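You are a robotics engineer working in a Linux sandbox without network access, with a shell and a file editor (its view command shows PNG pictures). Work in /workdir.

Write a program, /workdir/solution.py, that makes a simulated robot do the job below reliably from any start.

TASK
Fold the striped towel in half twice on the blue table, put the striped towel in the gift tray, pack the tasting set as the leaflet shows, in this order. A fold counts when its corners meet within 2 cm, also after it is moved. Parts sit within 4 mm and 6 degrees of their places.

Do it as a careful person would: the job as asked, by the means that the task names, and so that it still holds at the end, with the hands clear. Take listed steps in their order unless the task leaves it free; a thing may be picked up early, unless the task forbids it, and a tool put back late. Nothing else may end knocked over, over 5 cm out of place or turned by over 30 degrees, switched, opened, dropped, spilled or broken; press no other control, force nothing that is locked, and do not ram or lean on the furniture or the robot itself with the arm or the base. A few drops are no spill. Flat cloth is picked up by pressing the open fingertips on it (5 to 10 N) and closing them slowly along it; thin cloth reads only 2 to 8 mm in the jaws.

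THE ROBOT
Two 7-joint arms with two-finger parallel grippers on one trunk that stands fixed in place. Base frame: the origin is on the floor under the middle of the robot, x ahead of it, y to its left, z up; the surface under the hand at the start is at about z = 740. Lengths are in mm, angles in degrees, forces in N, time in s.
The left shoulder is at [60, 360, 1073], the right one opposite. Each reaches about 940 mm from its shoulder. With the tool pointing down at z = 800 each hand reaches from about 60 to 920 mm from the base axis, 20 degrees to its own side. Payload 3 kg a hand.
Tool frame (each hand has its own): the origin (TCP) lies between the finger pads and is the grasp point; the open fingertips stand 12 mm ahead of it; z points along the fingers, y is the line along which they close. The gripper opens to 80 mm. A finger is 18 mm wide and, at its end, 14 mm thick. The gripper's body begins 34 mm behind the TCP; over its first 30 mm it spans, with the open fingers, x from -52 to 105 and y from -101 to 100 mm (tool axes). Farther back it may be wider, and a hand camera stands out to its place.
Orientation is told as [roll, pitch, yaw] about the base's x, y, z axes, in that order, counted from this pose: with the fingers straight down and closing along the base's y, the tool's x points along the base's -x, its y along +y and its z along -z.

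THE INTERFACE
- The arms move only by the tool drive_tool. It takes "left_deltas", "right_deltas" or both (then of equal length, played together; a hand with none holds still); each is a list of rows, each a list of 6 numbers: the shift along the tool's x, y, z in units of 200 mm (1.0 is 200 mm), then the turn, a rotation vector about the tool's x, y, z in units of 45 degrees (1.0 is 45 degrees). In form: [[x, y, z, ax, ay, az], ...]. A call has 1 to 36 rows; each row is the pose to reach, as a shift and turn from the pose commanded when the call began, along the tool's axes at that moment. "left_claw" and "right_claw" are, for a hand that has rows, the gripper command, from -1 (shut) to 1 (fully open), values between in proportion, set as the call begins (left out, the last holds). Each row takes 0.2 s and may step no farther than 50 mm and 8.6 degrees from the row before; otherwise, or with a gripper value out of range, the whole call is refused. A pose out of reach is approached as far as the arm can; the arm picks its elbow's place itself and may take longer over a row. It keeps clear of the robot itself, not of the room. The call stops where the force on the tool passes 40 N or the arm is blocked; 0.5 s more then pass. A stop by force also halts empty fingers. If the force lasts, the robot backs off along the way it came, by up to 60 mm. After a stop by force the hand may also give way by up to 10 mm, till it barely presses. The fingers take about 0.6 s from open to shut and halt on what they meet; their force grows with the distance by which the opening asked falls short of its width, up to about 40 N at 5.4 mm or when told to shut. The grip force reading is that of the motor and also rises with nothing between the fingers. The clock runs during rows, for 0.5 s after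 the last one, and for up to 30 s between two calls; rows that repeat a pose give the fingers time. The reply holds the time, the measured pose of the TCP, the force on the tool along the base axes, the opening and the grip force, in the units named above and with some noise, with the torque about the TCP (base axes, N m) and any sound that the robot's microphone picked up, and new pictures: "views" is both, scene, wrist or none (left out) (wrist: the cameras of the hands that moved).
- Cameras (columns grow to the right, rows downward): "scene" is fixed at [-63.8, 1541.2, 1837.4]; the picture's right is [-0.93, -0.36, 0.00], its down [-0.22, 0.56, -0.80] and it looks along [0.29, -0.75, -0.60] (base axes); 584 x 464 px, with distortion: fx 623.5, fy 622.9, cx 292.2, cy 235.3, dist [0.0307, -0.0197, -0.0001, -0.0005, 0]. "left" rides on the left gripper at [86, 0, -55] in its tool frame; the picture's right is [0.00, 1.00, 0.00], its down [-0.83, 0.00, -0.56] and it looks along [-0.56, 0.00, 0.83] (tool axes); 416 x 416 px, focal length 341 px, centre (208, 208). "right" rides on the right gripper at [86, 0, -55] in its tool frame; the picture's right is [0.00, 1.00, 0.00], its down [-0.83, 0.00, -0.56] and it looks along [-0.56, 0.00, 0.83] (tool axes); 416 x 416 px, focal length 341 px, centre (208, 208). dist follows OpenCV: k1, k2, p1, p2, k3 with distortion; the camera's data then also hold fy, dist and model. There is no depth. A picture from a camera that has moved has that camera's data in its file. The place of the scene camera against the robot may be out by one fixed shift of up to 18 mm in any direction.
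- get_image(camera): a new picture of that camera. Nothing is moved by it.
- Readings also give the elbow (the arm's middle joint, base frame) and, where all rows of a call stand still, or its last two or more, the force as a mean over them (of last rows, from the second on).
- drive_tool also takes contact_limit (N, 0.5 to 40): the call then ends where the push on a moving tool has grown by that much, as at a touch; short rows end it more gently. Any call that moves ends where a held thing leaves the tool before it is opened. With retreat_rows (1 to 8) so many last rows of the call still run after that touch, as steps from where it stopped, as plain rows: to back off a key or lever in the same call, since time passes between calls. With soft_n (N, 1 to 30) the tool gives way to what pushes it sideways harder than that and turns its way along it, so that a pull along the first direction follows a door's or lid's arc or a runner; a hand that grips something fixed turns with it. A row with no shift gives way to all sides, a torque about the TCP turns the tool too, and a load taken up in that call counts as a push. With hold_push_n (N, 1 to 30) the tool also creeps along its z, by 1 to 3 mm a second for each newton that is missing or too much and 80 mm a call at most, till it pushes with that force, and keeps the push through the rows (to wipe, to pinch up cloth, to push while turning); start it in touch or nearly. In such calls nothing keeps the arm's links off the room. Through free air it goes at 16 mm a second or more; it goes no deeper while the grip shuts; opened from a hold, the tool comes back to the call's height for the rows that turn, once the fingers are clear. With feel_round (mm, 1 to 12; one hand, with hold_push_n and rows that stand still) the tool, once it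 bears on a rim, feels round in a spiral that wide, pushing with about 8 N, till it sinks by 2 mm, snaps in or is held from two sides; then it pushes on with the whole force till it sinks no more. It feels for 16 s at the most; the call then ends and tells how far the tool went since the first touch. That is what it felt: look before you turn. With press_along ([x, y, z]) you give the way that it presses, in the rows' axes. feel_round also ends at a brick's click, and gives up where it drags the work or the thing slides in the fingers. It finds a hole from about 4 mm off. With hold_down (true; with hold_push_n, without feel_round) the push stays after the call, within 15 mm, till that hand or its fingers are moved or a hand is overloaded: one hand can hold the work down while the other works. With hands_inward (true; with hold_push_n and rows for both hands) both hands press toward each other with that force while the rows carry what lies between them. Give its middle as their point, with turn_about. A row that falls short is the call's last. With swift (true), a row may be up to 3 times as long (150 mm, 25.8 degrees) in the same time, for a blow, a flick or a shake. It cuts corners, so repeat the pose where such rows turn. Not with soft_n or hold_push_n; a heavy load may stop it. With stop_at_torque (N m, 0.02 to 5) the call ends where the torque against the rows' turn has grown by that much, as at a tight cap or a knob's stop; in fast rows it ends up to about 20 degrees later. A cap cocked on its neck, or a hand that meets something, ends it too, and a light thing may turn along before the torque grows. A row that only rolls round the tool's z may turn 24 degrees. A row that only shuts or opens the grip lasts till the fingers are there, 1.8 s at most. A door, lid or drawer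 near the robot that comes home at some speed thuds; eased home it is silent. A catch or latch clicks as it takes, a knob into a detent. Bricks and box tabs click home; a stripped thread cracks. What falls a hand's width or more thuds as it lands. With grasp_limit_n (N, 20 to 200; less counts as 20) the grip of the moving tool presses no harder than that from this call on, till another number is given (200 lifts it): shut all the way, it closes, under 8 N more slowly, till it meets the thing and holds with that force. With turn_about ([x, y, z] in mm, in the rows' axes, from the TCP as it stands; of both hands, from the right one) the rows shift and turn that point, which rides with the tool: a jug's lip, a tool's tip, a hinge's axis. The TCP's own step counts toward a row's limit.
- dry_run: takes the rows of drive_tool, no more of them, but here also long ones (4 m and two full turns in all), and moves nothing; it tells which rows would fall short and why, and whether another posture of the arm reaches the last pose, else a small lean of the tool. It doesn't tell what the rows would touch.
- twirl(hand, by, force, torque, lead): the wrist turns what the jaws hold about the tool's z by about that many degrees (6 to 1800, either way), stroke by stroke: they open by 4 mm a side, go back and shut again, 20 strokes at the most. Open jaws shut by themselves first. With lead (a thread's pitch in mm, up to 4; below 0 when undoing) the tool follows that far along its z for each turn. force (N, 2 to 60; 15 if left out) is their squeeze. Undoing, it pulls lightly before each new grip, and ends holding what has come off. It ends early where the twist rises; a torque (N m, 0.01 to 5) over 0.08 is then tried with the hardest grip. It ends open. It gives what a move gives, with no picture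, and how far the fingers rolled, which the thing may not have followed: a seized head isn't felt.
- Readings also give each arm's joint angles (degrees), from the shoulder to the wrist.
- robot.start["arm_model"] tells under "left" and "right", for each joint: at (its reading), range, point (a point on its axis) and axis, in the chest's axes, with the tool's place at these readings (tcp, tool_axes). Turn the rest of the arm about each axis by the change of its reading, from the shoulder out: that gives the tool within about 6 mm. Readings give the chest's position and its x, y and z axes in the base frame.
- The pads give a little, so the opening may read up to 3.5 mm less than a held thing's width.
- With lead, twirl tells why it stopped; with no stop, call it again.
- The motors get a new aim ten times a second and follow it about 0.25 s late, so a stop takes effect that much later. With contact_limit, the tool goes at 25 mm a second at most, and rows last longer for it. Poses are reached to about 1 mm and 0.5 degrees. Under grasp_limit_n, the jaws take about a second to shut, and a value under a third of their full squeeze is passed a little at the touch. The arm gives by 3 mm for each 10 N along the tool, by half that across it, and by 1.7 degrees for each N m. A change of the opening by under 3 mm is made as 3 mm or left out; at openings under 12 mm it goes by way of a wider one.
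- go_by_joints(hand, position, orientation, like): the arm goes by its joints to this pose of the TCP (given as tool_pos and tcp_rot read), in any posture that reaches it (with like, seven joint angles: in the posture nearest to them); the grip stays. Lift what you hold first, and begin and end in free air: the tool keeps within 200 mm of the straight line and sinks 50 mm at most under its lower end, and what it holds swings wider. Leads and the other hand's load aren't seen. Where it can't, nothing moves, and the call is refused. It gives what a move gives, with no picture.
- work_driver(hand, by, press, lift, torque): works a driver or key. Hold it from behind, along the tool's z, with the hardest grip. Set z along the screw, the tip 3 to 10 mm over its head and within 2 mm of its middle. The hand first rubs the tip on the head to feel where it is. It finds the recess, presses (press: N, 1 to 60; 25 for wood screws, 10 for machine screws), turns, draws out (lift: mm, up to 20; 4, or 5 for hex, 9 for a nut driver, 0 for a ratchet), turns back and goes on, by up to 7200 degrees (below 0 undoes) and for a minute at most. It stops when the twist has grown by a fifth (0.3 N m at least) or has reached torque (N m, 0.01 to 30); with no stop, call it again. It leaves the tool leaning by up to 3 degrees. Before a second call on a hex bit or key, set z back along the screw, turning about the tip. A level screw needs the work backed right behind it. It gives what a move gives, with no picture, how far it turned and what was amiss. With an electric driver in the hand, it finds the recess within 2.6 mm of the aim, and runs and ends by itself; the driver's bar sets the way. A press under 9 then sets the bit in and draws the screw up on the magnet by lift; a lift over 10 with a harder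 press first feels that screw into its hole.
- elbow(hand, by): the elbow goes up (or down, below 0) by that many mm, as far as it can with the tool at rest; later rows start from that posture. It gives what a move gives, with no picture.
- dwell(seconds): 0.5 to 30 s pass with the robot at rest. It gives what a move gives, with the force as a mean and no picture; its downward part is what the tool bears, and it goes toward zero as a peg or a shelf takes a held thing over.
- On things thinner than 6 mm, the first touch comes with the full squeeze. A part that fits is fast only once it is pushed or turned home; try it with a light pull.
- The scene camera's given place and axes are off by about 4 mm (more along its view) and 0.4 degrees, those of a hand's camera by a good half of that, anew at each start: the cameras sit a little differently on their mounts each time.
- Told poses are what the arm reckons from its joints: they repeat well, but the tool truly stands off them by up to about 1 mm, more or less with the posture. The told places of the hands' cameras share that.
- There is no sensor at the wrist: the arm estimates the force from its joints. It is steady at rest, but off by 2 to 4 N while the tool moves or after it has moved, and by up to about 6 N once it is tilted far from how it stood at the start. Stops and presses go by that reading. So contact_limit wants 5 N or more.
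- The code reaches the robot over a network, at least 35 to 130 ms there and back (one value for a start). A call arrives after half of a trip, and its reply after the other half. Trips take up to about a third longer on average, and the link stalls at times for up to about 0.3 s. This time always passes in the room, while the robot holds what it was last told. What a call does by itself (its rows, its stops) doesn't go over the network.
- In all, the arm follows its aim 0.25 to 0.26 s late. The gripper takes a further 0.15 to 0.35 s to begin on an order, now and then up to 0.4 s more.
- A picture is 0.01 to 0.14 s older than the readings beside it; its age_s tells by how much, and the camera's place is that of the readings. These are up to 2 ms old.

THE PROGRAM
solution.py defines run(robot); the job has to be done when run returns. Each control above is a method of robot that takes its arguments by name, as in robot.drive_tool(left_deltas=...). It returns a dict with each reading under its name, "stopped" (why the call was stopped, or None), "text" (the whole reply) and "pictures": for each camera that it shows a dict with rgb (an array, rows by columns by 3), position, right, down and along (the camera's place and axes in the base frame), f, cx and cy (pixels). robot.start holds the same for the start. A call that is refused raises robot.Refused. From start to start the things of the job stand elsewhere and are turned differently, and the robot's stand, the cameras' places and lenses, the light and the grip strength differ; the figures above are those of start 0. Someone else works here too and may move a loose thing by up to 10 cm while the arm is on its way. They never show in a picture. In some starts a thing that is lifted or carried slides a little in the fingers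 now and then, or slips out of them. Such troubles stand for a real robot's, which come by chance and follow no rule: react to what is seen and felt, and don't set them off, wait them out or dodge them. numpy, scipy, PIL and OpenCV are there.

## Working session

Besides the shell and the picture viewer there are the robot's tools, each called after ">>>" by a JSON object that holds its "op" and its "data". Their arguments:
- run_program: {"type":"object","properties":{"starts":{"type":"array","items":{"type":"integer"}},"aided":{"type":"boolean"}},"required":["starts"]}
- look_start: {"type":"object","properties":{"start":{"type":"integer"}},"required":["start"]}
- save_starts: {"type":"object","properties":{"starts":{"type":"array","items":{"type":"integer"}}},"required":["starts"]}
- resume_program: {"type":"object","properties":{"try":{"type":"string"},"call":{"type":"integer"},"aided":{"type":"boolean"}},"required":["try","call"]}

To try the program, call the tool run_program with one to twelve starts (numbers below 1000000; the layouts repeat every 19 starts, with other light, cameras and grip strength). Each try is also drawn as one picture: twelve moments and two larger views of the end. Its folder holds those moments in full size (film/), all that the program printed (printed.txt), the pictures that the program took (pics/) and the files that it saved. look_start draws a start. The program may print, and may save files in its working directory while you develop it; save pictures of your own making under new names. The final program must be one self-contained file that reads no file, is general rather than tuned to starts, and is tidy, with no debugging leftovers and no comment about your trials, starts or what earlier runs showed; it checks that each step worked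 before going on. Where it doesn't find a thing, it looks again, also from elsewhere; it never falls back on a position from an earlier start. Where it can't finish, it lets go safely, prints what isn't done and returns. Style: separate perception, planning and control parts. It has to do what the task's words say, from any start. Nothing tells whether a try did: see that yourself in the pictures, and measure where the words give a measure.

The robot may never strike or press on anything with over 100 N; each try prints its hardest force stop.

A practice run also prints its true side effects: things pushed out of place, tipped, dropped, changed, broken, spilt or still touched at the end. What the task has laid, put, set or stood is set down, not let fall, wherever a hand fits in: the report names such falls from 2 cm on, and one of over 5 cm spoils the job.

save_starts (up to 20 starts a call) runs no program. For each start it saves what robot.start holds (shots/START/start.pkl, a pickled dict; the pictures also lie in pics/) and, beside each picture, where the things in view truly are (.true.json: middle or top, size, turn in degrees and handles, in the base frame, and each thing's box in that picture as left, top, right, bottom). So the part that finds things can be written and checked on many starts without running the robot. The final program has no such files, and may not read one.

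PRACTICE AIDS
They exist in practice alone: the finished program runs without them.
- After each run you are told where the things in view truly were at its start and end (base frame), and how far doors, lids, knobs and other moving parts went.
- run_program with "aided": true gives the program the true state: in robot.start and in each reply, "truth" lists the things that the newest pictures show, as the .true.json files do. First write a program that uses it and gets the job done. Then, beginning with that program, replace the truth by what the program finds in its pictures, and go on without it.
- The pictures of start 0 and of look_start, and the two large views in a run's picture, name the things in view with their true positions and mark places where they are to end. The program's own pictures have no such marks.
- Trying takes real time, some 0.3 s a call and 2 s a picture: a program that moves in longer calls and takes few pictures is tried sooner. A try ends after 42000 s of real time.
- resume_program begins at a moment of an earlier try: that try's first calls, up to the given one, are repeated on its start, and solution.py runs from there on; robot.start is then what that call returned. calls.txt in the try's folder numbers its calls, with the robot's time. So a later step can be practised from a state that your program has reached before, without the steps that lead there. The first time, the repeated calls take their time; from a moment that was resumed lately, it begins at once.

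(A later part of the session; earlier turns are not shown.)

```bash
cd /workdir; cat src/a_head.py src/b_view.py src/c_fit.py src/d_table.py
```

```text
"""Fold the striped towel twice, lay it in the gift tray and pack the tasting set.

Lengths are in mm and angles in degrees, in the robot's base frame. A pose is a pair
(position, rotation matrix). The file has four parts: perception, planning, control, the job.
"""
from collections import namedtuple
from contextlib import suppress

import cv2
import numpy as np
from scipy.optimize import minimize
from scipy.spatial.transform import Rotation

X, Y, Z = np.eye(3)
HANDS = ("left", "right")
OTHER, SIDE = {"left": "right", "right": "left"}, {"left": 1, "right": -1}
SHOULDER = {"left": np.array([60.0, 360.0]), "right": np.array([60.0, -360.0])}
TABLE = 740.0
CAMERA_AT, CAMERA_ALONG = np.array([86.0, 0.0, -55.0]), np.array([-0.5615, 0.0, 0.8275])


class Trouble(Exception):
    """A step that could not be done."""


class OutOfReach(Trouble):
    """A pose that the arm could not take."""


def norm(v):
    return np.linalg.norm(v, axis=-1)


def unit(v):
    return v / norm(v)[..., None]


def heading(angle):
    """Level unit vectors at the given angles from the x axis."""
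    a = np.radians(angle)
    return np.stack([np.cos(a), np.sin(a), np.zeros_like(a)], -1)


def bearing(v):
    return float(np.degrees(np.arctan2(v[1], v[0])))


def wrap(angle, middle=0.0, period=360.0):
    return (angle - middle + period / 2) % period - period / 2 + middle


def above(point, height):
    """The point at a height over the table."""
    return np.array([point[0], point[1], TABLE + height])


def apart(a, b):
    """Level distance."""
    return norm(np.asarray(a)[..., :2] - np.asarray(b)[..., :2])


def turn(axis, angle):
    return Rotation.from_rotvec(np.radians(angle) * np.asarray(axis)).as_matrix()


def attitude(yaw, pitch=0.0, roll=0.0):
    return Rotation.from_euler("xyz", [roll, pitch, yaw], degrees=True).as_matrix() @ np.diag([-1.0, 1.0, -1.0])


# ======================================================================================
# Perception
# ======================================================================================

TABLE_COLOUR = np.array([0.20, 0.28, 0.39], np.float32)


class View:
    """A hand camera's picture, colour-balanced, with the camera's corrected place."""

    def __init__(self, picture, tool, gap, mount=np.zeros(3), balance=1.0):
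        self.tool, self.gap, self.skips_fingers = tool, gap, True
        self.origin = picture["position"] + tool[1] @ mount
        self.axes = np.column_stack([picture["right"], picture["down"], picture["along"]])
        self.focal, self.centre = picture["f"], np.array([picture["cx"], picture["cy"]]) - 0.5
        self.image = cv2.GaussianBlur(np.float32(picture["rgb"]), (0, 0), 0.8) * np.float32(balance)

    def project(self, points):
        local = (points - self.origin) @ self.axes
        return local[..., :2] / np.maximum(local[..., 2:], 1e-3) * self.focal + self.centre

    def shows(self, pixels):
        """Whether pixels lie in the picture and off the fingers."""
        u, v = pixels[..., 0], pixels[..., 1]
        rows, columns = self.image.shape[:2]
        fingers = (v > 0.715 * rows) & (np.abs(u - self.centre[0]) > 1.55 * self.gap - 10)
        return (u > 1) & (v > 1) & (u < columns - 2) & (v < rows - 2) & ~(fingers & self.skips_fingers)

    def colour(self, pixels):
        """The colours at pixels; NaN where they are not seen."""
        flat = np.float32(np.clip(pixels, -9, 9999)).reshape(-1, 2)
        grid = np.resize(flat, (len(flat) // 1024 + 1, 1024, 2))
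        colours = cv2.remap(self.image, grid, None, cv2.INTER_LINEAR).reshape(-1, 3)[:len(flat)]
        return np.where(self.shows(pixels)[..., None], colours.reshape(*pixels.shape[:-1], 3), np.nan)

    def sample(self, points):
        return self.colour(self.project(points))


def tone(colours):
    """Colours as log brightness, redness and blueness."""
    total = colours.sum(-1) + 0.06
    red, green, blue = np.moveaxis(colours, -1, 0)
    return np.stack([np.log(total / 3), (red - green) / total, (blue - green) / total], -1)


def table_balance(view):
    """The gains that give the table, the commonest bluish colour in the view, its usual colour."""
    colours = view.sample(plane_grid((350, 900), (-650, 650), 6, 0)).reshape(-1, 3)
    colours = colours[colours.min(-1) > 12]
    logs = np.log(colours)
    tints = logs[:, ::2] - logs[:, 1:2]
    blueness = tints[:, 1] - tints[:, 0]
    chosen = blueness > np.percentile(blueness, 70)
    for _ in range(10):
        chosen = norm(tints - np.median(tints[chosen], 0)) < 0.12
    return TABLE_COLOUR / np.median(colours[chosen], 0)


def plane_grid(xs, ys, step, height):
    x, y = np.meshgrid(np.arange(*xs, step), np.arange(*ys, step), indexing="ij")
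    return np.stack([x, y, np.full(x.shape, TABLE + height)], -1)



# ---------------------------------------------------------------- fitting outlines to edges

Fit = namedtuple("Fit", "values support")


def contrast(profiles):
    """Strength of any change of colour along profiles."""
    return norm(np.diff(np.sqrt(profiles), axis=1))


def brightening(profiles):
    return np.diff(np.sqrt(profiles.sum(-1)), axis=1)


def find_edges(view, points, tangents, reach, strength):
    """The strongest edge across an outline near each of its points: pixels, normals, which were found and seen.

    An outline runs anticlockwise as the camera sees it; profiles run from its inside outward.
    """
    pixels = view.project(points)
    normals = unit(view.project(points + tangents) - pixels)[:, ::-1] * [-1, 1]
    steps = np.arange(-reach - 1, reach + 1.1, 0.5)
    profiles = view.colour(pixels[:, None] + steps[:, None] * normals[:, None])
    seen = ~np.isnan(profiles).any((1, 2))
    middles = steps[:-1] + 0.25
    slopes = cv2.GaussianBlur(np.nan_to_num(strength(profiles)), (5, 1), 1.0)
    peak = np.argmax(slopes * np.exp(-0.5 * (middles / reach) ** 2), 1).clip(1, len(middles) - 2)
    before, at, after = (slopes[np.arange(len(peak)), peak + k] for k in (-1, 0, 1))
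    offsets = middles[peak] + (0.25 * (after - before) / np.maximum(2 * at - before - after, 1e-9)).clip(-0.5, 0.5)
    return pixels + offsets[:, None] * normals, normals, seen & (at > 0.007) & (np.abs(offsets) < reach), seen


def fit_outline(views, outline, guess, spread, reaches, strength=contrast):
    """Fits the values that place a thing to the edges in the views, searching ever nearer to its outline.

    outline(values, view) gives its points, their tangents and which of them that view should show.
    """
    values = np.array(guess, float)

    def misses(trial):
        return np.concatenate([((view.project(outline(trial, view)[0][used]) - pixels) * normals).sum(1)
                               for view, used, pixels, normals in matches])

    for reach in reaches:
        matches, sought = [], 0
        for view in views:
            points, tangents, shown = outline(values, view)
            pixels, normals, found, seen = find_edges(view, points, tangents, reach, strength)
            used = found & shown
            matches.append((view, used, pixels[used], normals[used]))
            sought += (seen & shown).sum()
        errors = misses(values)
        slopes = np.column_stack([misses(values + 0.01 * step) - errors for step in np.diag(spread)]) / 0.01
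        change = np.zeros(len(values))
        for soft in np.geomspace(reach, max(reach / 5, 0.7), 6):
            weighted = slopes.T / (1 + ((errors + slopes @ change) / soft) ** 2) ** 2 / 4
            change = -np.linalg.solve(weighted @ slopes + np.eye(len(values)), weighted @ errors + (values - guess) / spread)
        values = values + change * spread
    return Fit(values, (np.abs(misses(values)) < 1.3).sum() / max(sought, 0.3 * shown.sum(), 1))


def ring(radius, height, step=5.0):
    angles = np.arange(0, 360, step)
    return heading(angles) * radius + Z * height, heading(angles + 90)


def line(start, end, count):
    return np.linspace(start, end, count), np.tile(unit(np.subtract(end, start)), (count, 1))


def joined(curves):
    return tuple(np.concatenate(column) for column in zip(*curves))


# ---------------------------------------------------------------- the camera's place on the hand

PAD_EDGES = np.array([[(8.8, 8.0, 9.7), (8.8, 2.0, 9.7)],
                      [(8.8, 9.3, -5.0), (8.8, 9.3, 8.0)],
                      [(-5.0, 7.9, -5.7), (7.0, 7.9, -5.7)]])


def pad_outline(mount, view):
    """The edges of the two dark finger pads as a camera that is off by the mount would see them."""
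    edges = PAD_EDGES + Y * view.gap / 2
    points, tangents = joined(line(*ends, 12) for ends in np.concatenate([edges, edges[:, ::-1] * [1, -1, 1]]))
    position, rotation = view.tool
    return position + (points - mount[..., None, :]) @ rotation.T, tangents @ rotation.T, np.full(len(points), True)


def find_mount(view):
    """How far the camera sits from its told place, along the tool's axes, from where it sees the pads."""
    view.skips_fingers = False
    points, tangents, _ = pad_outline(np.zeros(3), view)
    normals = unit(view.project(points + tangents) - view.project(points))[:, ::-1] * [-1, 1]
    across, along = np.arange(-7, 7.1, 0.5), np.arange(-11, 11.1, 1.0)
    shifts = np.stack(np.meshgrid(across, across, along), -1).reshape(-1, 3) @ view.axes.T @ view.tool[1]
    pixels = view.project(pad_outline(shifts, view)[0])
    outside, inside = (np.log(view.colour(pixels + side * normals).sum(-1) + 0.05) for side in (2, -2))
    best = shifts[np.argmax(np.nan_to_num(outside - inside).clip(-0.2, 0.5).mean(1))]
    return fit_outline([view], pad_outline, best, [3.0] * 3, (4, 2), brightening)


class Camera:
    """A hand's camera, which learns its colour cast and its place on the mount from its own pictures."""

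    def __init__(self):
        self.balance, self.mounts = None, []

    def view(self, picture, tool, gap):
        if self.balance is None:
            self.balance = table_balance(View(picture, tool, gap))
        if 58 < gap < 72 and len(self.mounts) < 9:
            fit = find_mount(View(picture, tool, gap, balance=self.balance))
            self.mounts += [fit.values] * int(fit.support > 0.7)
        return View(picture, tool, gap, np.median(self.mounts or [np.zeros(3)], 0), self.balance)


# ---------------------------------------------------------------- the table and the towel

Table = namedtuple("Table", "edge right left")
CELL, MAP_CORNER = 3.0, np.array([150.0, -840.0])
MAP = plane_grid((MAP_CORNER[0], 1150), (MAP_CORNER[1], 840), CELL, 0)
TOWEL_DEPTH, TOWEL_WIDTH = 297.0, 395.0
STRIP_WIDTH, PACKAGE_DEPTH = TOWEL_WIDTH / 2, TOWEL_DEPTH / 2


def overhead(views, height=0.0):
    """The tones of a level plane, seen from above, in each view."""
    return np.stack([tone(view.sample(MAP + Z * height)) for view in views])


def blueness(tones):
    return tones[..., 2] - tones[..., 1]


def usually(test, tones):
    """Where a test holds in at least half of the views that see the place."""
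    return 2 * test.sum(0) >= np.maximum(np.isfinite(tones[..., 0]).sum(0), 1)


def morph(mask, operation, size):
    width = 2 * int(size / CELL / 2) + 1
    kernel = cv2.getStructuringElement(cv2.MORPH_ELLIPSE, (width, width))
    return cv2.morphologyEx(np.uint8(mask), operation, kernel) > 0


def patches(mask):
    count, labels = cv2.connectedComponents(np.uint8(mask))
    return [labels == label for label in range(1, count)]


def rectangle(mask):
    """The corners of the smallest rectangle round a patch: near left, near right, far right, far left."""
    corners = cv2.boxPoints(cv2.minAreaRect(np.float32(MAP[mask][:, :2]))).astype(float)
    return np.array(sorted(corners, key=lambda corner: wrap(bearing(corner - corners.mean(0)), 270)))


def sides(corners):
    """Mean depth and width of a quadrangle."""
    lengths = norm(corners - np.roll(corners, -1, 0))
    return lengths[1::2].mean(), lengths[::2].mean()


def onto_table(profiles):
    """Strength of the change to the table's blue along profiles."""
    return np.diff((profiles[..., 2] - profiles[..., 0]).clip(-0.03, 0.25), axis=1)


def bare_table(views):
    """Where some view sees the table's own top."""
    return morph((blueness(overhead(views)) > 0.135).any(0), cv2.MORPH_CLOSE, 15)


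def find_table(views):
    top = max(patches(morph(bare_table(views), cv2.MORPH_OPEN, 15)), key=np.sum, default=None)
    if top is None or top.sum() * CELL ** 2 < 1e5:
        return None
    first = np.argmax(top.sum(1) * CELL > 300)
    ys = MAP[0, top[first + 4:first + 200].sum(0) * CELL > 45, 1]
    return measure_edge(views, Table(MAP[first, 0, 0], ys.min(), ys.max()))


def blue_begins(views, x, right, left, height, reaches):
    """The x, near a given one, from which on the table's blue is seen between two values of y."""
    def outline(values, _):
        return *line(above((values[0], right), height), above((values[0], left), height), 120), np.full(120, True)

    return fit_outline(views, outline, [x], [5.0], reaches, onto_table).values[0]


def measure_edge(views, table):
    """The table with its near edge measured anew."""
    return table._replace(edge=blue_begins(views, *table, 0, (6, 3)))


def on_table(table, points, margin=0.0):
    x, y = points[..., 0], points[..., 1]
    return (x > table.edge + margin) & (y > table.right + margin) & (y < table.left - margin)


def cloth_patch(views, table, height):
    """The striped white patch on the table."""
    tones = overhead(views, height)
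    white = usually((tones[..., 0] > -1.15) & (np.abs(blueness(tones) + 0.02) < 0.085), tones) & on_table(table, MAP)
    red = usually((tones[..., 1] > 0.09) & (tones[..., 2] > -0.07), tones) & on_table(table, MAP)
    stripes = red & morph(white, cv2.MORPH_CLOSE, 20)
    sheets = patches(morph(morph(white | stripes, cv2.MORPH_CLOSE, 9), cv2.MORPH_OPEN, 66))
    sheet = max(sheets, key=lambda patch: (patch & stripes).sum(), default=None)
    if sheet is None or (sheet & stripes).sum() * CELL ** 2 < 400:
        return None
    return morph(sheet, cv2.MORPH_DILATE, 15) & (white | red)


def find_cloth(views, table, height):
    """The corners of the towel, open or folded, as far as it lies on the table."""
    def outline(values, _):
        corners = [above(corner, height) for corner in values.reshape(4, 2)]
        points, tangents = joined(line(0.95 * a + 0.05 * b, 0.05 * a + 0.95 * b, 30)
                                  for a, b in zip(corners, corners[1:] + corners[:1]))
        return points, tangents, np.full(len(points), True)

    patch = cloth_patch(views, table, height)
    if patch is None:
        return None
    return fit_outline(views, outline, rectangle(patch).ravel(), [10.0] * 8, (12, 6, 3), onto_table).values.reshape(4, 2)


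def count_folds(corners):
    """How often the towel has been folded, going by its size; None if it is out of shape."""
    sizes = [(TOWEL_DEPTH, TOWEL_WIDTH), (TOWEL_DEPTH - 9, STRIP_WIDTH), (PACKAGE_DEPTH, STRIP_WIDTH)]
    misfits = np.abs(np.subtract(sizes, sides(corners))).max(1)
    return int(np.argmin(misfits)) if misfits.min() < 30 else None
```

```bash
cd /workdir; cat src/e_tray.py src/f_parts.py src/g_scene.py
```

```text
# ---------------------------------------------------------------- the tray

HOLE_RADIUS, HOLE_PITCH = 26.1, 65.6
TRAY_FLOOR, TOWEL_IN_TRAY, INSERT_TOP, TRAY_HEIGHT = 5.0, 10.0, 20.2, 24.0


class Tray(namedtuple("Tray", "middle row")):
    """The gift tray, by its middle hole and the direction of the row of holes.

    Seen from above with the holes at the top, the row runs from left to right.
    """

    def hole(self, index):
        return self.middle + heading(self.row)[:2] * index * HOLE_PITCH

    def compartment(self):
        """The middle of the part that takes the towel."""
        return self.middle + heading(self.row - 90)[:2] * 160

    def beyond(self, points, middle, halves):
        local = (points[..., :2] - middle) @ turn(Z, self.row)[:2, :2]
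        return (np.abs(local) - halves).max(-1)

    def outside(self, points):
        """How far points lie outside the tray."""
        return self.beyond(points, self.middle + heading(self.row - 90)[:2] * 126, (104, 165))

    def from_walls(self, points):
        """How far points lie from the walls and the insert."""
        return np.maximum(self.outside(points), -self.beyond(points, self.compartment(), (99, 126)))

    def covers(self, points, margin):
        return self.outside(points) < margin

    def contains(self, points, margin):
        """Whether points lie in the compartment."""
        return self.beyond(points, self.compartment(), (99, 126)) < margin


def gilding(profiles):
    """Strength of the rise of the insert's gold along profiles."""
    return np.diff(profiles @ np.array([0.6, 0.4, -0.7]), axis=1)


def hole_outline(values, view):
    """The rim of a hole at x and y, but for where a thin strip of its wall blurs it."""
    points, tangents = ring(HOLE_RADIUS, INSERT_TOP)
    points = points + above(values, 0)
    rays = points - view.origin
    wall = (unit(rays) * np.cross(tangents, Z)).sum(1) * (INSERT_TOP - TRAY_FLOOR)
    return points, tangents, (wall < 0.3) | (wall > 0.011 * norm(rays))


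def insert_outline(values, view):
    """The three holes, from the middle one's x and y and the direction of their row."""
    return joined(hole_outline(Tray(values[:2], values[2]).hole(index), view) for index in (-1, 0, 1))


def find_tray(views):
    tones = overhead(views, INSERT_TOP)
    gold = usually((tones[..., 2] < -0.09) & (tones[..., 1] < -0.62 * tones[..., 2]), tones)
    found = []
    for patch in patches(morph(gold, cv2.MORPH_CLOSE, 60)):
        corners = rectangle(patch)
        depth, width = sides(corners)
        if 170 < max(depth, width) < 230 and 50 < min(depth, width) < 100:
            row = bearing(corners[0] - corners[1 if width > depth else 3])
            found.append(fit_outline(views, insert_outline, [*corners.mean(0), row], [10, 10, 5], (8, 4, 2), gilding))
    best = max(found, key=lambda fit: fit.support, default=None)
    if best is None or best.support < 0.5:
        return None
    trays = [Tray(best.values[:2], best.values[2] + about) for about in (0, 180)]
    return min(trays, key=lambda tray: np.nanmean(blueness(tones)[:, tray.covers(MAP, -20)] > 0.135))


# ---------------------------------------------------------------- the parts of the tasting set

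# A part is a stack of round sections. Each end of one shows discs, as (radius, paint), one over the other.
# Rims are its sharp circles seen from above: (radius, height, 1 or -1 if it gets brighter or darker outward, else 0).
# Skirts are the lower edges seen from the side: (radius, height). The jaws take it at grip, where it is width wide.
# Tilts are those at which it can rest on a level surface.
Section = namedtuple("Section", "radius low high wall top bottom")
Kind = namedtuple("Kind", "sections rims skirts grip width tilts")
Part = namedtuple("Part", "name foot axes score")
PART_RADIUS = 27.0


def caddy(paint):
    body = Section(25.0, 0, 64, paint + " wall", [(24.4, "tin")], [(25.0, paint)])
    return Kind([body], [(24.4, 64.3, 0)], [(25.0, 2.2)], 50, 50.0, (0, 90, 180))


def caddy_lid(paint):
    body = Section(27.0, 0, 18, paint + " wall", [(26.0, paint), (20.1, "gold"), (18.2, paint)], [(27.0, paint)])
    return Kind([body], [(18.25, 18.3, 1), (20.1, 18.3, -1), (25.4, 18.0, 0)], [(27.1, 1.1)], 15, 54.0, (0, 90, 180))


KINDS = {
    "green caddy": caddy("green"),
    "red caddy": caddy("red"),
    "cup": Kind([Section(25.5, 0, 50, "china wall", [(25.5, "china"), (22.3, "grey")], [(25.5, "china")])],
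                [(22.25, 49.8, 1), (25.5, 49.9, 0)], [(24.9, 3.7)], 41, 51.0, (0, 90, 180)),
    "green lid": caddy_lid("green"),
    "red lid": caddy_lid("red"),
    "infuser": Kind([Section(20.5, 0, 34, "steel wall", [], [(20.5, "steel")]),
                     Section(27.0, 34, 40, "steel wall", [(27.0, "steel"), (17.5, "grey")], [(27.0, "steel")])],
                    [(17.3, 38.9, 1), (27.05, 39.9, 0)], [(27.05, 33.9), (20.5, 2.7)], 43, 54.0, (0, 79, 180)),
    "cup lid": Kind([Section(16.0, 0, 7, "china wall", [], [(16.0, "china")]),
                     Section(27.0, 7, 11, "china", [(27.0, "china")], [(27.0, "china")]),
                     Section(8.2, 11, 25, "china", [(8.2, "china")], [])],
                    [(26.6, 10.6, 0), (8.1, 24.3, 0)], [(26.4, 7.6)], 24, 16.5, (0, 143)),
}
HULLS = {name: np.concatenate([ring(section.radius, height, 30)[0] for section in kind.sections
                               for height in (section.low, section.high)]) for name, kind in KINDS.items()}

# A paint's tint lies near a stretch of (redness, blueness), since walls mirror the table; then its brightness.
PAINTS = {
    "table": ((-0.070, 0.100), (-0.095, 0.135), 0.020, (-2.1, -0.8)),
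    "green": ((-0.330, -0.190), (-0.130, -0.070), 0.040, (-2.2, -0.7)),
    "green wall": ((-0.330, -0.190), (-0.150, 0.060), 0.040, (-2.4, -0.7)),
    "red": ((0.560, 0.000), (0.120, 0.000), 0.050, (-2.2, -0.5)),
    "red wall": ((0.560, 0.000), (0.020, 0.110), 0.045, (-2.4, -0.6)),
    "gold": ((-0.150, -0.150), (0.250, -0.110), 0.045, (-1.25, -0.4)),
    "tin": ((-0.040, 0.020), (-0.015, 0.020), 0.020, (-2.7, -1.4)),
    "grey": ((-0.025, 0.005), (-0.020, -0.005), 0.016, (-1.9, -0.9)),
    "china": ((-0.085, -0.005), (-0.070, 0.025), 0.016, (-1.15, -0.4)),
    "china wall": ((-0.085, 0.000), (-0.105, 0.100), 0.016, (-1.7, -0.6)),
    "steel": ((-0.030, 0.020), (-0.020, 0.005), 0.015, (-0.7, 0.0)),
    "steel wall": ((-0.025, 0.010), (-0.070, 0.090), 0.015, (-1.7, 0.0)),
}
OTHER_GROUNDS = {
    "towel": ((-0.013, -0.011), (-0.003, -0.020), 0.011, (-1.3, -0.3)),
    "insert": ((0.045, -0.133), (0.065, -0.146), 0.015, (-1.4, -0.7)),
    "tray": ((-0.015, 0.015), (0.010, -0.005), 0.020, (-3.2, -2.1)),
}


def by_score(part):
    return part.score


def tallness(name):
    return KINDS[name].sections[-1].high


def centre(part):
    return part.foot + part.axes[:, 2] * tallness(part.name) / 2


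def hull(part):
    """Points round the edges of a part."""
    return part.foot + HULLS[part.name] @ part.axes.T


def underside(part):
    """The height of a part's lowest point over the table."""
    return hull(part)[:, 2].min() - TABLE


def top(part):
    return hull(part)[:, 2].max() - TABLE


def tilt(part):
    return np.degrees(np.arccos(np.clip(part.axes[2, 2], -1, 1)))


def stands_on_table(part):
    return tilt(part) < 10 and underside(part) < 1


def upright(name, place, height=0.0):
    return Part(name, above(place, height), np.eye(3), 0.0)


def resting(name, place, height, axes):
    """A part that is turned in any way and rests on a surface at a height."""
    part = Part(name, np.zeros(3), axes, 0.0)
    return part._replace(foot=above(place - centre(part)[:2], height - hull(part)[:, 2].min()))


def stances(name, place, height, tilts):
    """The ways in which a part may have come to rest at a place."""
    return [resting(name, place, height, turn(Z, yaw) @ turn(Y, angle))
            for angle in tilts for yaw in range(0, 360 if angle % 180 else 1, 30)]


def paint_likeness(view):
    """How much each pixel looks like any ground, then how much more like each other paint than like table."""
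    def likeness(start, end, width, brightness):
        stretch, tint = np.float32(np.subtract(end, start)), tones[..., 1:] - np.float32(start)
        off = norm(tint - (tint @ stretch / (stretch @ stretch)).clip(0, 1)[..., None] * stretch) / width
        return np.exp(-0.5 * (off ** 2 + ((tones[..., 0] - tones[..., 0].clip(*brightness)) / 0.2) ** 2))

    rows, columns = np.indices(view.image.shape[:2])
    tones = tone(view.colour(np.stack([columns, rows], -1)))
    table, *others = (likeness(*paint) for paint in PAINTS.values())
    ground = np.max([table, *(0.8 * likeness(*paint) for paint in OTHER_GROUNDS.values())], 0)
    return np.stack([ground, *(each - 0.5 * table for each in others)])


def drawing(view, part, step):
    """Pixels, some mm apart, that a part and a band of table round it would cover, and their paints."""
    zoom = (centre(part) - view.origin) @ view.axes[:, 2] / view.focal / step
    size = int(130 / step)
    corner = view.project(centre(part)) - size / 2 / zoom

    def circle(radius, height):
        pixels = view.project(part.foot + ring(radius, height, 20)[0] @ part.axes.T)
        return np.int32((pixels - corner) * zoom * 16)

    canvas = np.zeros((size, size), np.uint8)
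    number = list(PAINTS).index
    eye = (view.origin - part.foot) @ part.axes[:, 2]
    for section in sorted(KINDS[part.name].sections, key=lambda each: -abs((each.low + each.high) / 2 - eye)):
        hull = cv2.convexHull(np.vstack([circle(section.radius, section.low), circle(section.radius, section.high)]))
        cv2.fillConvexPoly(canvas, hull, number(section.wall), shift=4)
        if not section.low < eye < section.high:
            height, discs = (section.high, section.top) if eye > section.low else (section.low, section.bottom)
            for radius, paint in discs:
                cv2.fillConvexPoly(canvas, circle(radius, height), number(paint), shift=4)
    rows, columns = np.nonzero(cv2.distanceTransform(np.uint8(canvas == 0), cv2.DIST_L2, 3) * step < 7.5)
    return corner + np.column_stack([columns, rows]) / zoom, canvas[rows, columns]


def best_match(views, likenesses, part, reach, step):
    """The part moved to where, within reach, the views look most like it."""
    steps = np.arange(-reach, reach + 0.1, step)
    shifts = np.stack(np.meshgrid(steps, steps, [0.0]), -1).reshape(-1, 3)
    total, seen = np.zeros(len(shifts)), np.zeros(len(shifts))
    for view, likeness in zip(views, likenesses):
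        moved = view.project(centre(part) + shifts)
        if (centre(part) - view.origin) @ view.axes[:, 2] < 90 or not view.shows(moved).any():
            continue
        pixels, paints = drawing(view, part, min(step, 3.5))
        u, v = np.int32(pixels + (moved - view.project(centre(part)))[:, None] + 0.5).clip(0, likeness.shape[1] - 1).T
        values, used = likeness[paints[:, None], v, u], np.unique(paints)
        band = paints == 0
        values[band] -= 0.5 * likeness[used[1:, None, None], v[band], u[band]].max(0, initial=0)
        members = np.float32(paints == used[:, None])
        areas, shown = members.sum(1, keepdims=True), members @ np.isfinite(values)
        weights = shown / np.sqrt(areas) / np.sqrt(areas).sum()
        total += (weights * np.sqrt((members @ np.nan_to_num(values) / np.maximum(shown, 1)).clip(0))).sum(0)
        seen += weights.sum(0)
    scores = (total / np.maximum(seen, 0.85)) ** 2
    return part._replace(foot=part.foot + shifts[np.argmax(scores)], score=scores.max())


def recognise(views, guesses, is_possible, least):
    """The upright guesses that the views bear out, best first: each part once, and no two in one place."""
    likenesses = [paint_likeness(view) for view in views]
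    rough = sorted(filter(is_possible, (best_match(views, likenesses, guess, 25, 5.0) for guess in guesses)), key=by_score)
    fine = [best_match(views, likenesses, part, 4.5, 1.5) for part in rough[-60:] if part.score > least - 0.15]
    parts = {}
    for part in sorted(fine, key=by_score, reverse=True):
        taken = any(apart(part.foot, other.foot) < 38 for other in parts.values())
        if part.score > least and part.name not in parts and not taken:
            parts[part.name] = part
    return parts


def locate(views, guesses, reach, is_possible, settled):
    """Of guesses at one part in any stance, the one that colours and edges together bear out best."""
    likenesses = [paint_likeness(view) for view in views]
    rough = sorted(filter(is_possible, (best_match(views, likenesses, guess, reach, 5.0) for guess in guesses)), key=by_score)
    fits = filter(is_possible, (settled(measure_free(views, part, 8, 12)) for part in rough[-50:]))
    return max((fit._replace(score=fit.score * best_match(views, likenesses, fit, 3, 1.5).score) for fit in fits),
               key=by_score, default=None)


def likely_places(views, table):
    """Places, 50 mm apart, near which something small stands out from the table."""
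    standing_out = (usually(blueness(tones) < 0.15, tones) for tones in (overhead(views, h) for h in (15, 50)))
    things = np.any([morph(mask, cv2.MORPH_OPEN, 15) & ~morph(mask, cv2.MORPH_OPEN, 110) for mask in standing_out], 0)
    return np.unique(np.round(MAP[things & on_table(table, MAP)][:, :2] / 50), axis=0) * 50


def part_outline(name, foot, axes, view, whole):
    """A part's rims, and with whole also its skirts and flanks: points, tangents, which show, which get brighter."""
    def curve(points, tangents, shown=True, change=0):
        return points, tangents * (change or 1), np.full(len(points), shown), np.full(len(points), change != 0)

    def circle(radius, height, faces_eye, change=0):
        points, tangents = ring(radius, height)
        near_side = (points[:, :2] @ eye[:2] > 1.5 * radius ** 2) & (change == 0)
        return curve(points, tangents, faces_eye | near_side, change)

    kind, eye = KINDS[name], (view.origin - foot) @ axes
    curves = [circle(radius, height, eye[2] > height, change) for radius, height, change in kind.rims]
    curves += [circle(radius, height, eye[2] < height) for radius, height in kind.skirts if whole]
    body = kind.sections[0]
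    for side in (1, -1) if whole and body.high > 30 else ():
        flank = body.radius * heading(bearing(eye) + side * np.degrees(np.arccos(min(body.radius / norm(eye[:2]), 1))))
        curves.append(curve(*line(flank + Z * 6, flank + Z * (body.high - 12), 16)))
    points, tangents, shown, brighter = joined(curves)
    rays, heights = eye - points, points[:, 2]
    for section in kind.sections:
        between = (heights < section.low - 1) & (eye[2] > section.low) | (heights > section.high + 1) & (eye[2] < section.high)
        for height in (section.low, section.high):
            crossing = points + rays * (height - points[:, 2:]) / rays[:, 2:]
            shown &= ~between | (norm(crossing[:, :2]) > section.radius + 0.5)
    return foot + points @ axes.T, tangents @ axes.T, shown, brighter


def fit_part(views, name, place, guess, spread, reaches, whole=False):
    """Fits the values from which place gives a part's foot and axes."""
    brighter = part_outline(name, *place(guess), views[0], whole)[3]
    fit = fit_outline(views, lambda values, view: part_outline(name, *place(values), view, whole)[:3], guess, spread,
                      reaches, lambda profiles: np.where(brighter[:, None], brightening(profiles), contrast(profiles)))
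    return Part(name, *place(fit.values), fit.support)


def measure_standing(view, part):
    """The exact place of an upright part; its score is the share of its rims that were found."""
    def place(values):
        return np.r_[values, part.foot[2]], np.eye(3)

    return fit_part([view], part.name, place, part.foot[:2], [5.0, 5.0], (8, 4, 3))


def seek_standing(view, part):
    """Like measure_standing, for a part that may be some way off; also how well the colours agree there."""
    rough = best_match([view], [paint_likeness(view)], part, 15, 3.0)
    return max(measure_standing(view, rough), measure_standing(view, part), key=by_score), rough.score


def measure_free(views, part, rise, swing):
    """The exact place of a part that may be higher or lower and turned otherwise than was thought."""
    def place(values):
        change = Rotation.from_rotvec(part.axes[:, :2] @ np.radians(values[3:])).as_matrix()
        return centre(part) + values[:3] + change @ (part.foot - centre(part)), change @ part.axes

    return fit_part(views, part.name, place, np.zeros(5), [6.0, 6.0, rise, swing, swing], (10, 6, 3), True)


def measure_held(view, part):
    """The exact place of a part in the jaws, which may have slid and turned between the pads."""
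    position, rotation = view.tool

    def place(values):
        swing = turn(rotation[:, 1], values[3])
        return position + rotation @ values[:3] + swing @ (part.foot - position), swing @ part.axes

    def fit(guess, spread):
        return fit_part([view], part.name, place, np.array(guess, float), spread, (14, 8, 4, 3), True)

    firm = fit((0, 0, 0, 0), [1.0, 1.0, 0.7, 1.5])
    slid = max((fit((x, 0, z, swing), [3, 1, 3, 5]) for x in (0, -6, 6, -12, 12) for z in (0, 6, 12, -5) for swing in (0, -12, 12)),
               key=by_score)
    return slid if slid.score > firm.score + 0.22 else firm


# ---------------------------------------------------------------- the scene as a whole

# In packing order, as the leaflet shows: the hole, the part it sits on, its foot's height as it enters and when home,
# and whether it has to be pressed on.
Seat = namedtuple("Seat", "hole base entry home snaps", defaults=[False])
SEATS = {
    "green caddy": Seat(-1, None, INSERT_TOP, TRAY_FLOOR),
    "red caddy": Seat(1, None, INSERT_TOP, TRAY_FLOOR),
    "cup": Seat(0, None, INSERT_TOP, TRAY_FLOOR),
    "green lid": Seat(-1, "green caddy", 69.0, 54.0, True),
    "red lid": Seat(1, "red caddy", 69.0, 54.0, True),
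    "infuser": Seat(0, "cup", 55.0, 21.0),
    "cup lid": Seat(0, "infuser", 61.0, 54.0),
}


class Scene:
    """What is known of the table and of the things on it."""

    def __init__(self, views, table, tray, towel):
        self.table, self.tray, self.towel = table, tray, towel
        self.loose, self.packed = {}, {}
        self.failed_grips = []  # where and how a part could not be taken
        known = bare_table(views) | tray.covers(MAP, 15) | self.on_towel(MAP, 15) | ~on_table(table, MAP)
        clutter = morph(morph(~known, cv2.MORPH_OPEN, 80), cv2.MORPH_DILATE, 36) & ~known
        outside, inside = (cv2.distanceTransform(np.uint8(mask), cv2.DIST_L2, 5) for mask in (~clutter, clutter))
        self.clutter = CELL * (outside - inside)

    def from_clutter(self, points):
        """The distance from the big things that are no part of the job."""
        cells = np.int32((points[..., :2] - MAP_CORNER) / CELL).clip(0, np.subtract(MAP.shape[:2], 1))
        return self.clutter[cells[..., 0], cells[..., 1]]

    def on_towel(self, points, margin):
        low, high = self.towel.min(0) - margin, self.towel.max(0) + margin
        return ((points[..., :2] > low) & (points[..., :2] < high)).all(-1)

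    def touches_towel(self, part):
        return cv2.pointPolygonTest(np.float32(self.towel), centre(part)[:2].tolist(), True) > -PART_RADIUS - 8

    def parts(self, but_at=None):
        """All parts, or all but those at a place."""
        parts = [*self.loose.values(), *self.packed.values()]
        return [part for part in parts if but_at is None or apart(centre(part), but_at) > 20]

    def update(self, found):
        """Takes in newly found loose parts and forgets any that were thought to stand in their places."""
        kept = {name: part for name, part in self.loose.items()
                if all(apart(centre(part), centre(new)) > 38 for new in found.values())}
        self.loose = {**kept, **found}

    def move_tray(self, tray):
        self.tray = tray
        self.packed = {name: upright(name, tray.hole(SEATS[name].hole), SEATS[name].home) for name in self.packed}

    def is_home(self, part):
        seat = SEATS[part.name]
        return tilt(part) < 10 and norm(part.foot - above(self.tray.hole(seat.hole), seat.home)) < 9

    def is_possible(self, part):
        """Whether a part could be there: clear of the clutter, and on top of any other part in its place."""
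        beneath = [other for other in self.parts() if apart(centre(part), centre(other)) < 35]
        return self.from_clutter(part.foot) > 15 and all(top(part) > top(other) - 2 and underside(part) > 15 for other in beneath)

    def supports(self, name, place):
        """The heights at which a part could rest near a place."""
        heights = [top(part) for part in self.parts() if apart(place, centre(part)) < 50]
        heights += [SEATS[name].home] * any(apart(place, self.tray.hole(index)) < 50 for index in (-1, 0, 1))
        return heights + ([TOWEL_IN_TRAY, INSERT_TOP] if self.tray.covers(place, 35) else [0.0])

    def settled(self, part):
        """A measured part without the small errors that its resting on a level surface rules out."""
        angle = min(KINDS[part.name].tilts, key=lambda each: abs(each - tilt(part)))
        on_table = underside(part) < 12 and not self.tray.covers(centre(part), 25)
        if abs(angle - tilt(part)) > (25 if on_table else 10):
            return part
        level = resting(part.name, centre(part)[:2], 0, turn(Z, bearing(part.axes[:, 2])) @ turn(Y, angle))
        rise = 0 if on_table else max(centre(part)[2] - centre(level)[2], 0)
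        return level._replace(foot=level.foot + Z * rise, score=part.score)

    def open_places(self, views):
        return [place for place in likely_places(views, self.table)
                if self.from_clutter(place) > 0 and not self.tray.covers(place, 10)]

    def find_parts(self, views, least):
        """The loose parts that stand on the table."""
        guesses = [upright(name, place) for place in self.open_places(views) for name in KINDS if name not in self.packed]
        return recognise(views, guesses, lambda part: self.from_clutter(part.foot) > 15, least)

    def spot(self, views, name, empty):
        """Where a lost part seems to lie, on the table or in the tray, away from places that proved empty."""
        def is_possible(part):
            return self.is_possible(part) and all(apart(centre(part), place) > 30 for place in empty)

        grid = MAP[::16, ::16, :2]
        guesses = [guess for place in [*self.open_places(views), *grid[self.tray.covers(grid, 35)]]
                   for height in self.supports(name, place) for guess in stances(name, place, height, KINDS[name].tilts)]
        return locate(views, guesses, 25, is_possible, self.settled)

    def examine(self, views, name, place):
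        """Just how a part lies that is near a place."""
        tilts = range(0, 181, 30) if self.tray.covers(place, 50) else KINDS[name].tilts
        guesses = [guess for height in self.supports(name, place) for guess in stances(name, place, height, tilts)]
        return locate(views, guesses, 20, self.is_possible, self.settled)


def measure_seat(view, scene, name):
    """The exact place of the hole or of the part that a part goes into, and the share of its rims found."""
    seat = SEATS[name]
    if seat.base:
        base = measure_standing(view, scene.packed[seat.base])
        return Fit(base.foot[:2], base.score)
    return fit_outline([view], hole_outline, scene.tray.hole(seat.hole), [5.0, 5.0], (12, 6, 3), gilding)


def lies_in_tray(patch, tray):
    """Whether the towel's patch lies within the tray's compartment."""
    return patch is not None and tray.contains(MAP[patch], 8).mean() > 0.93
```

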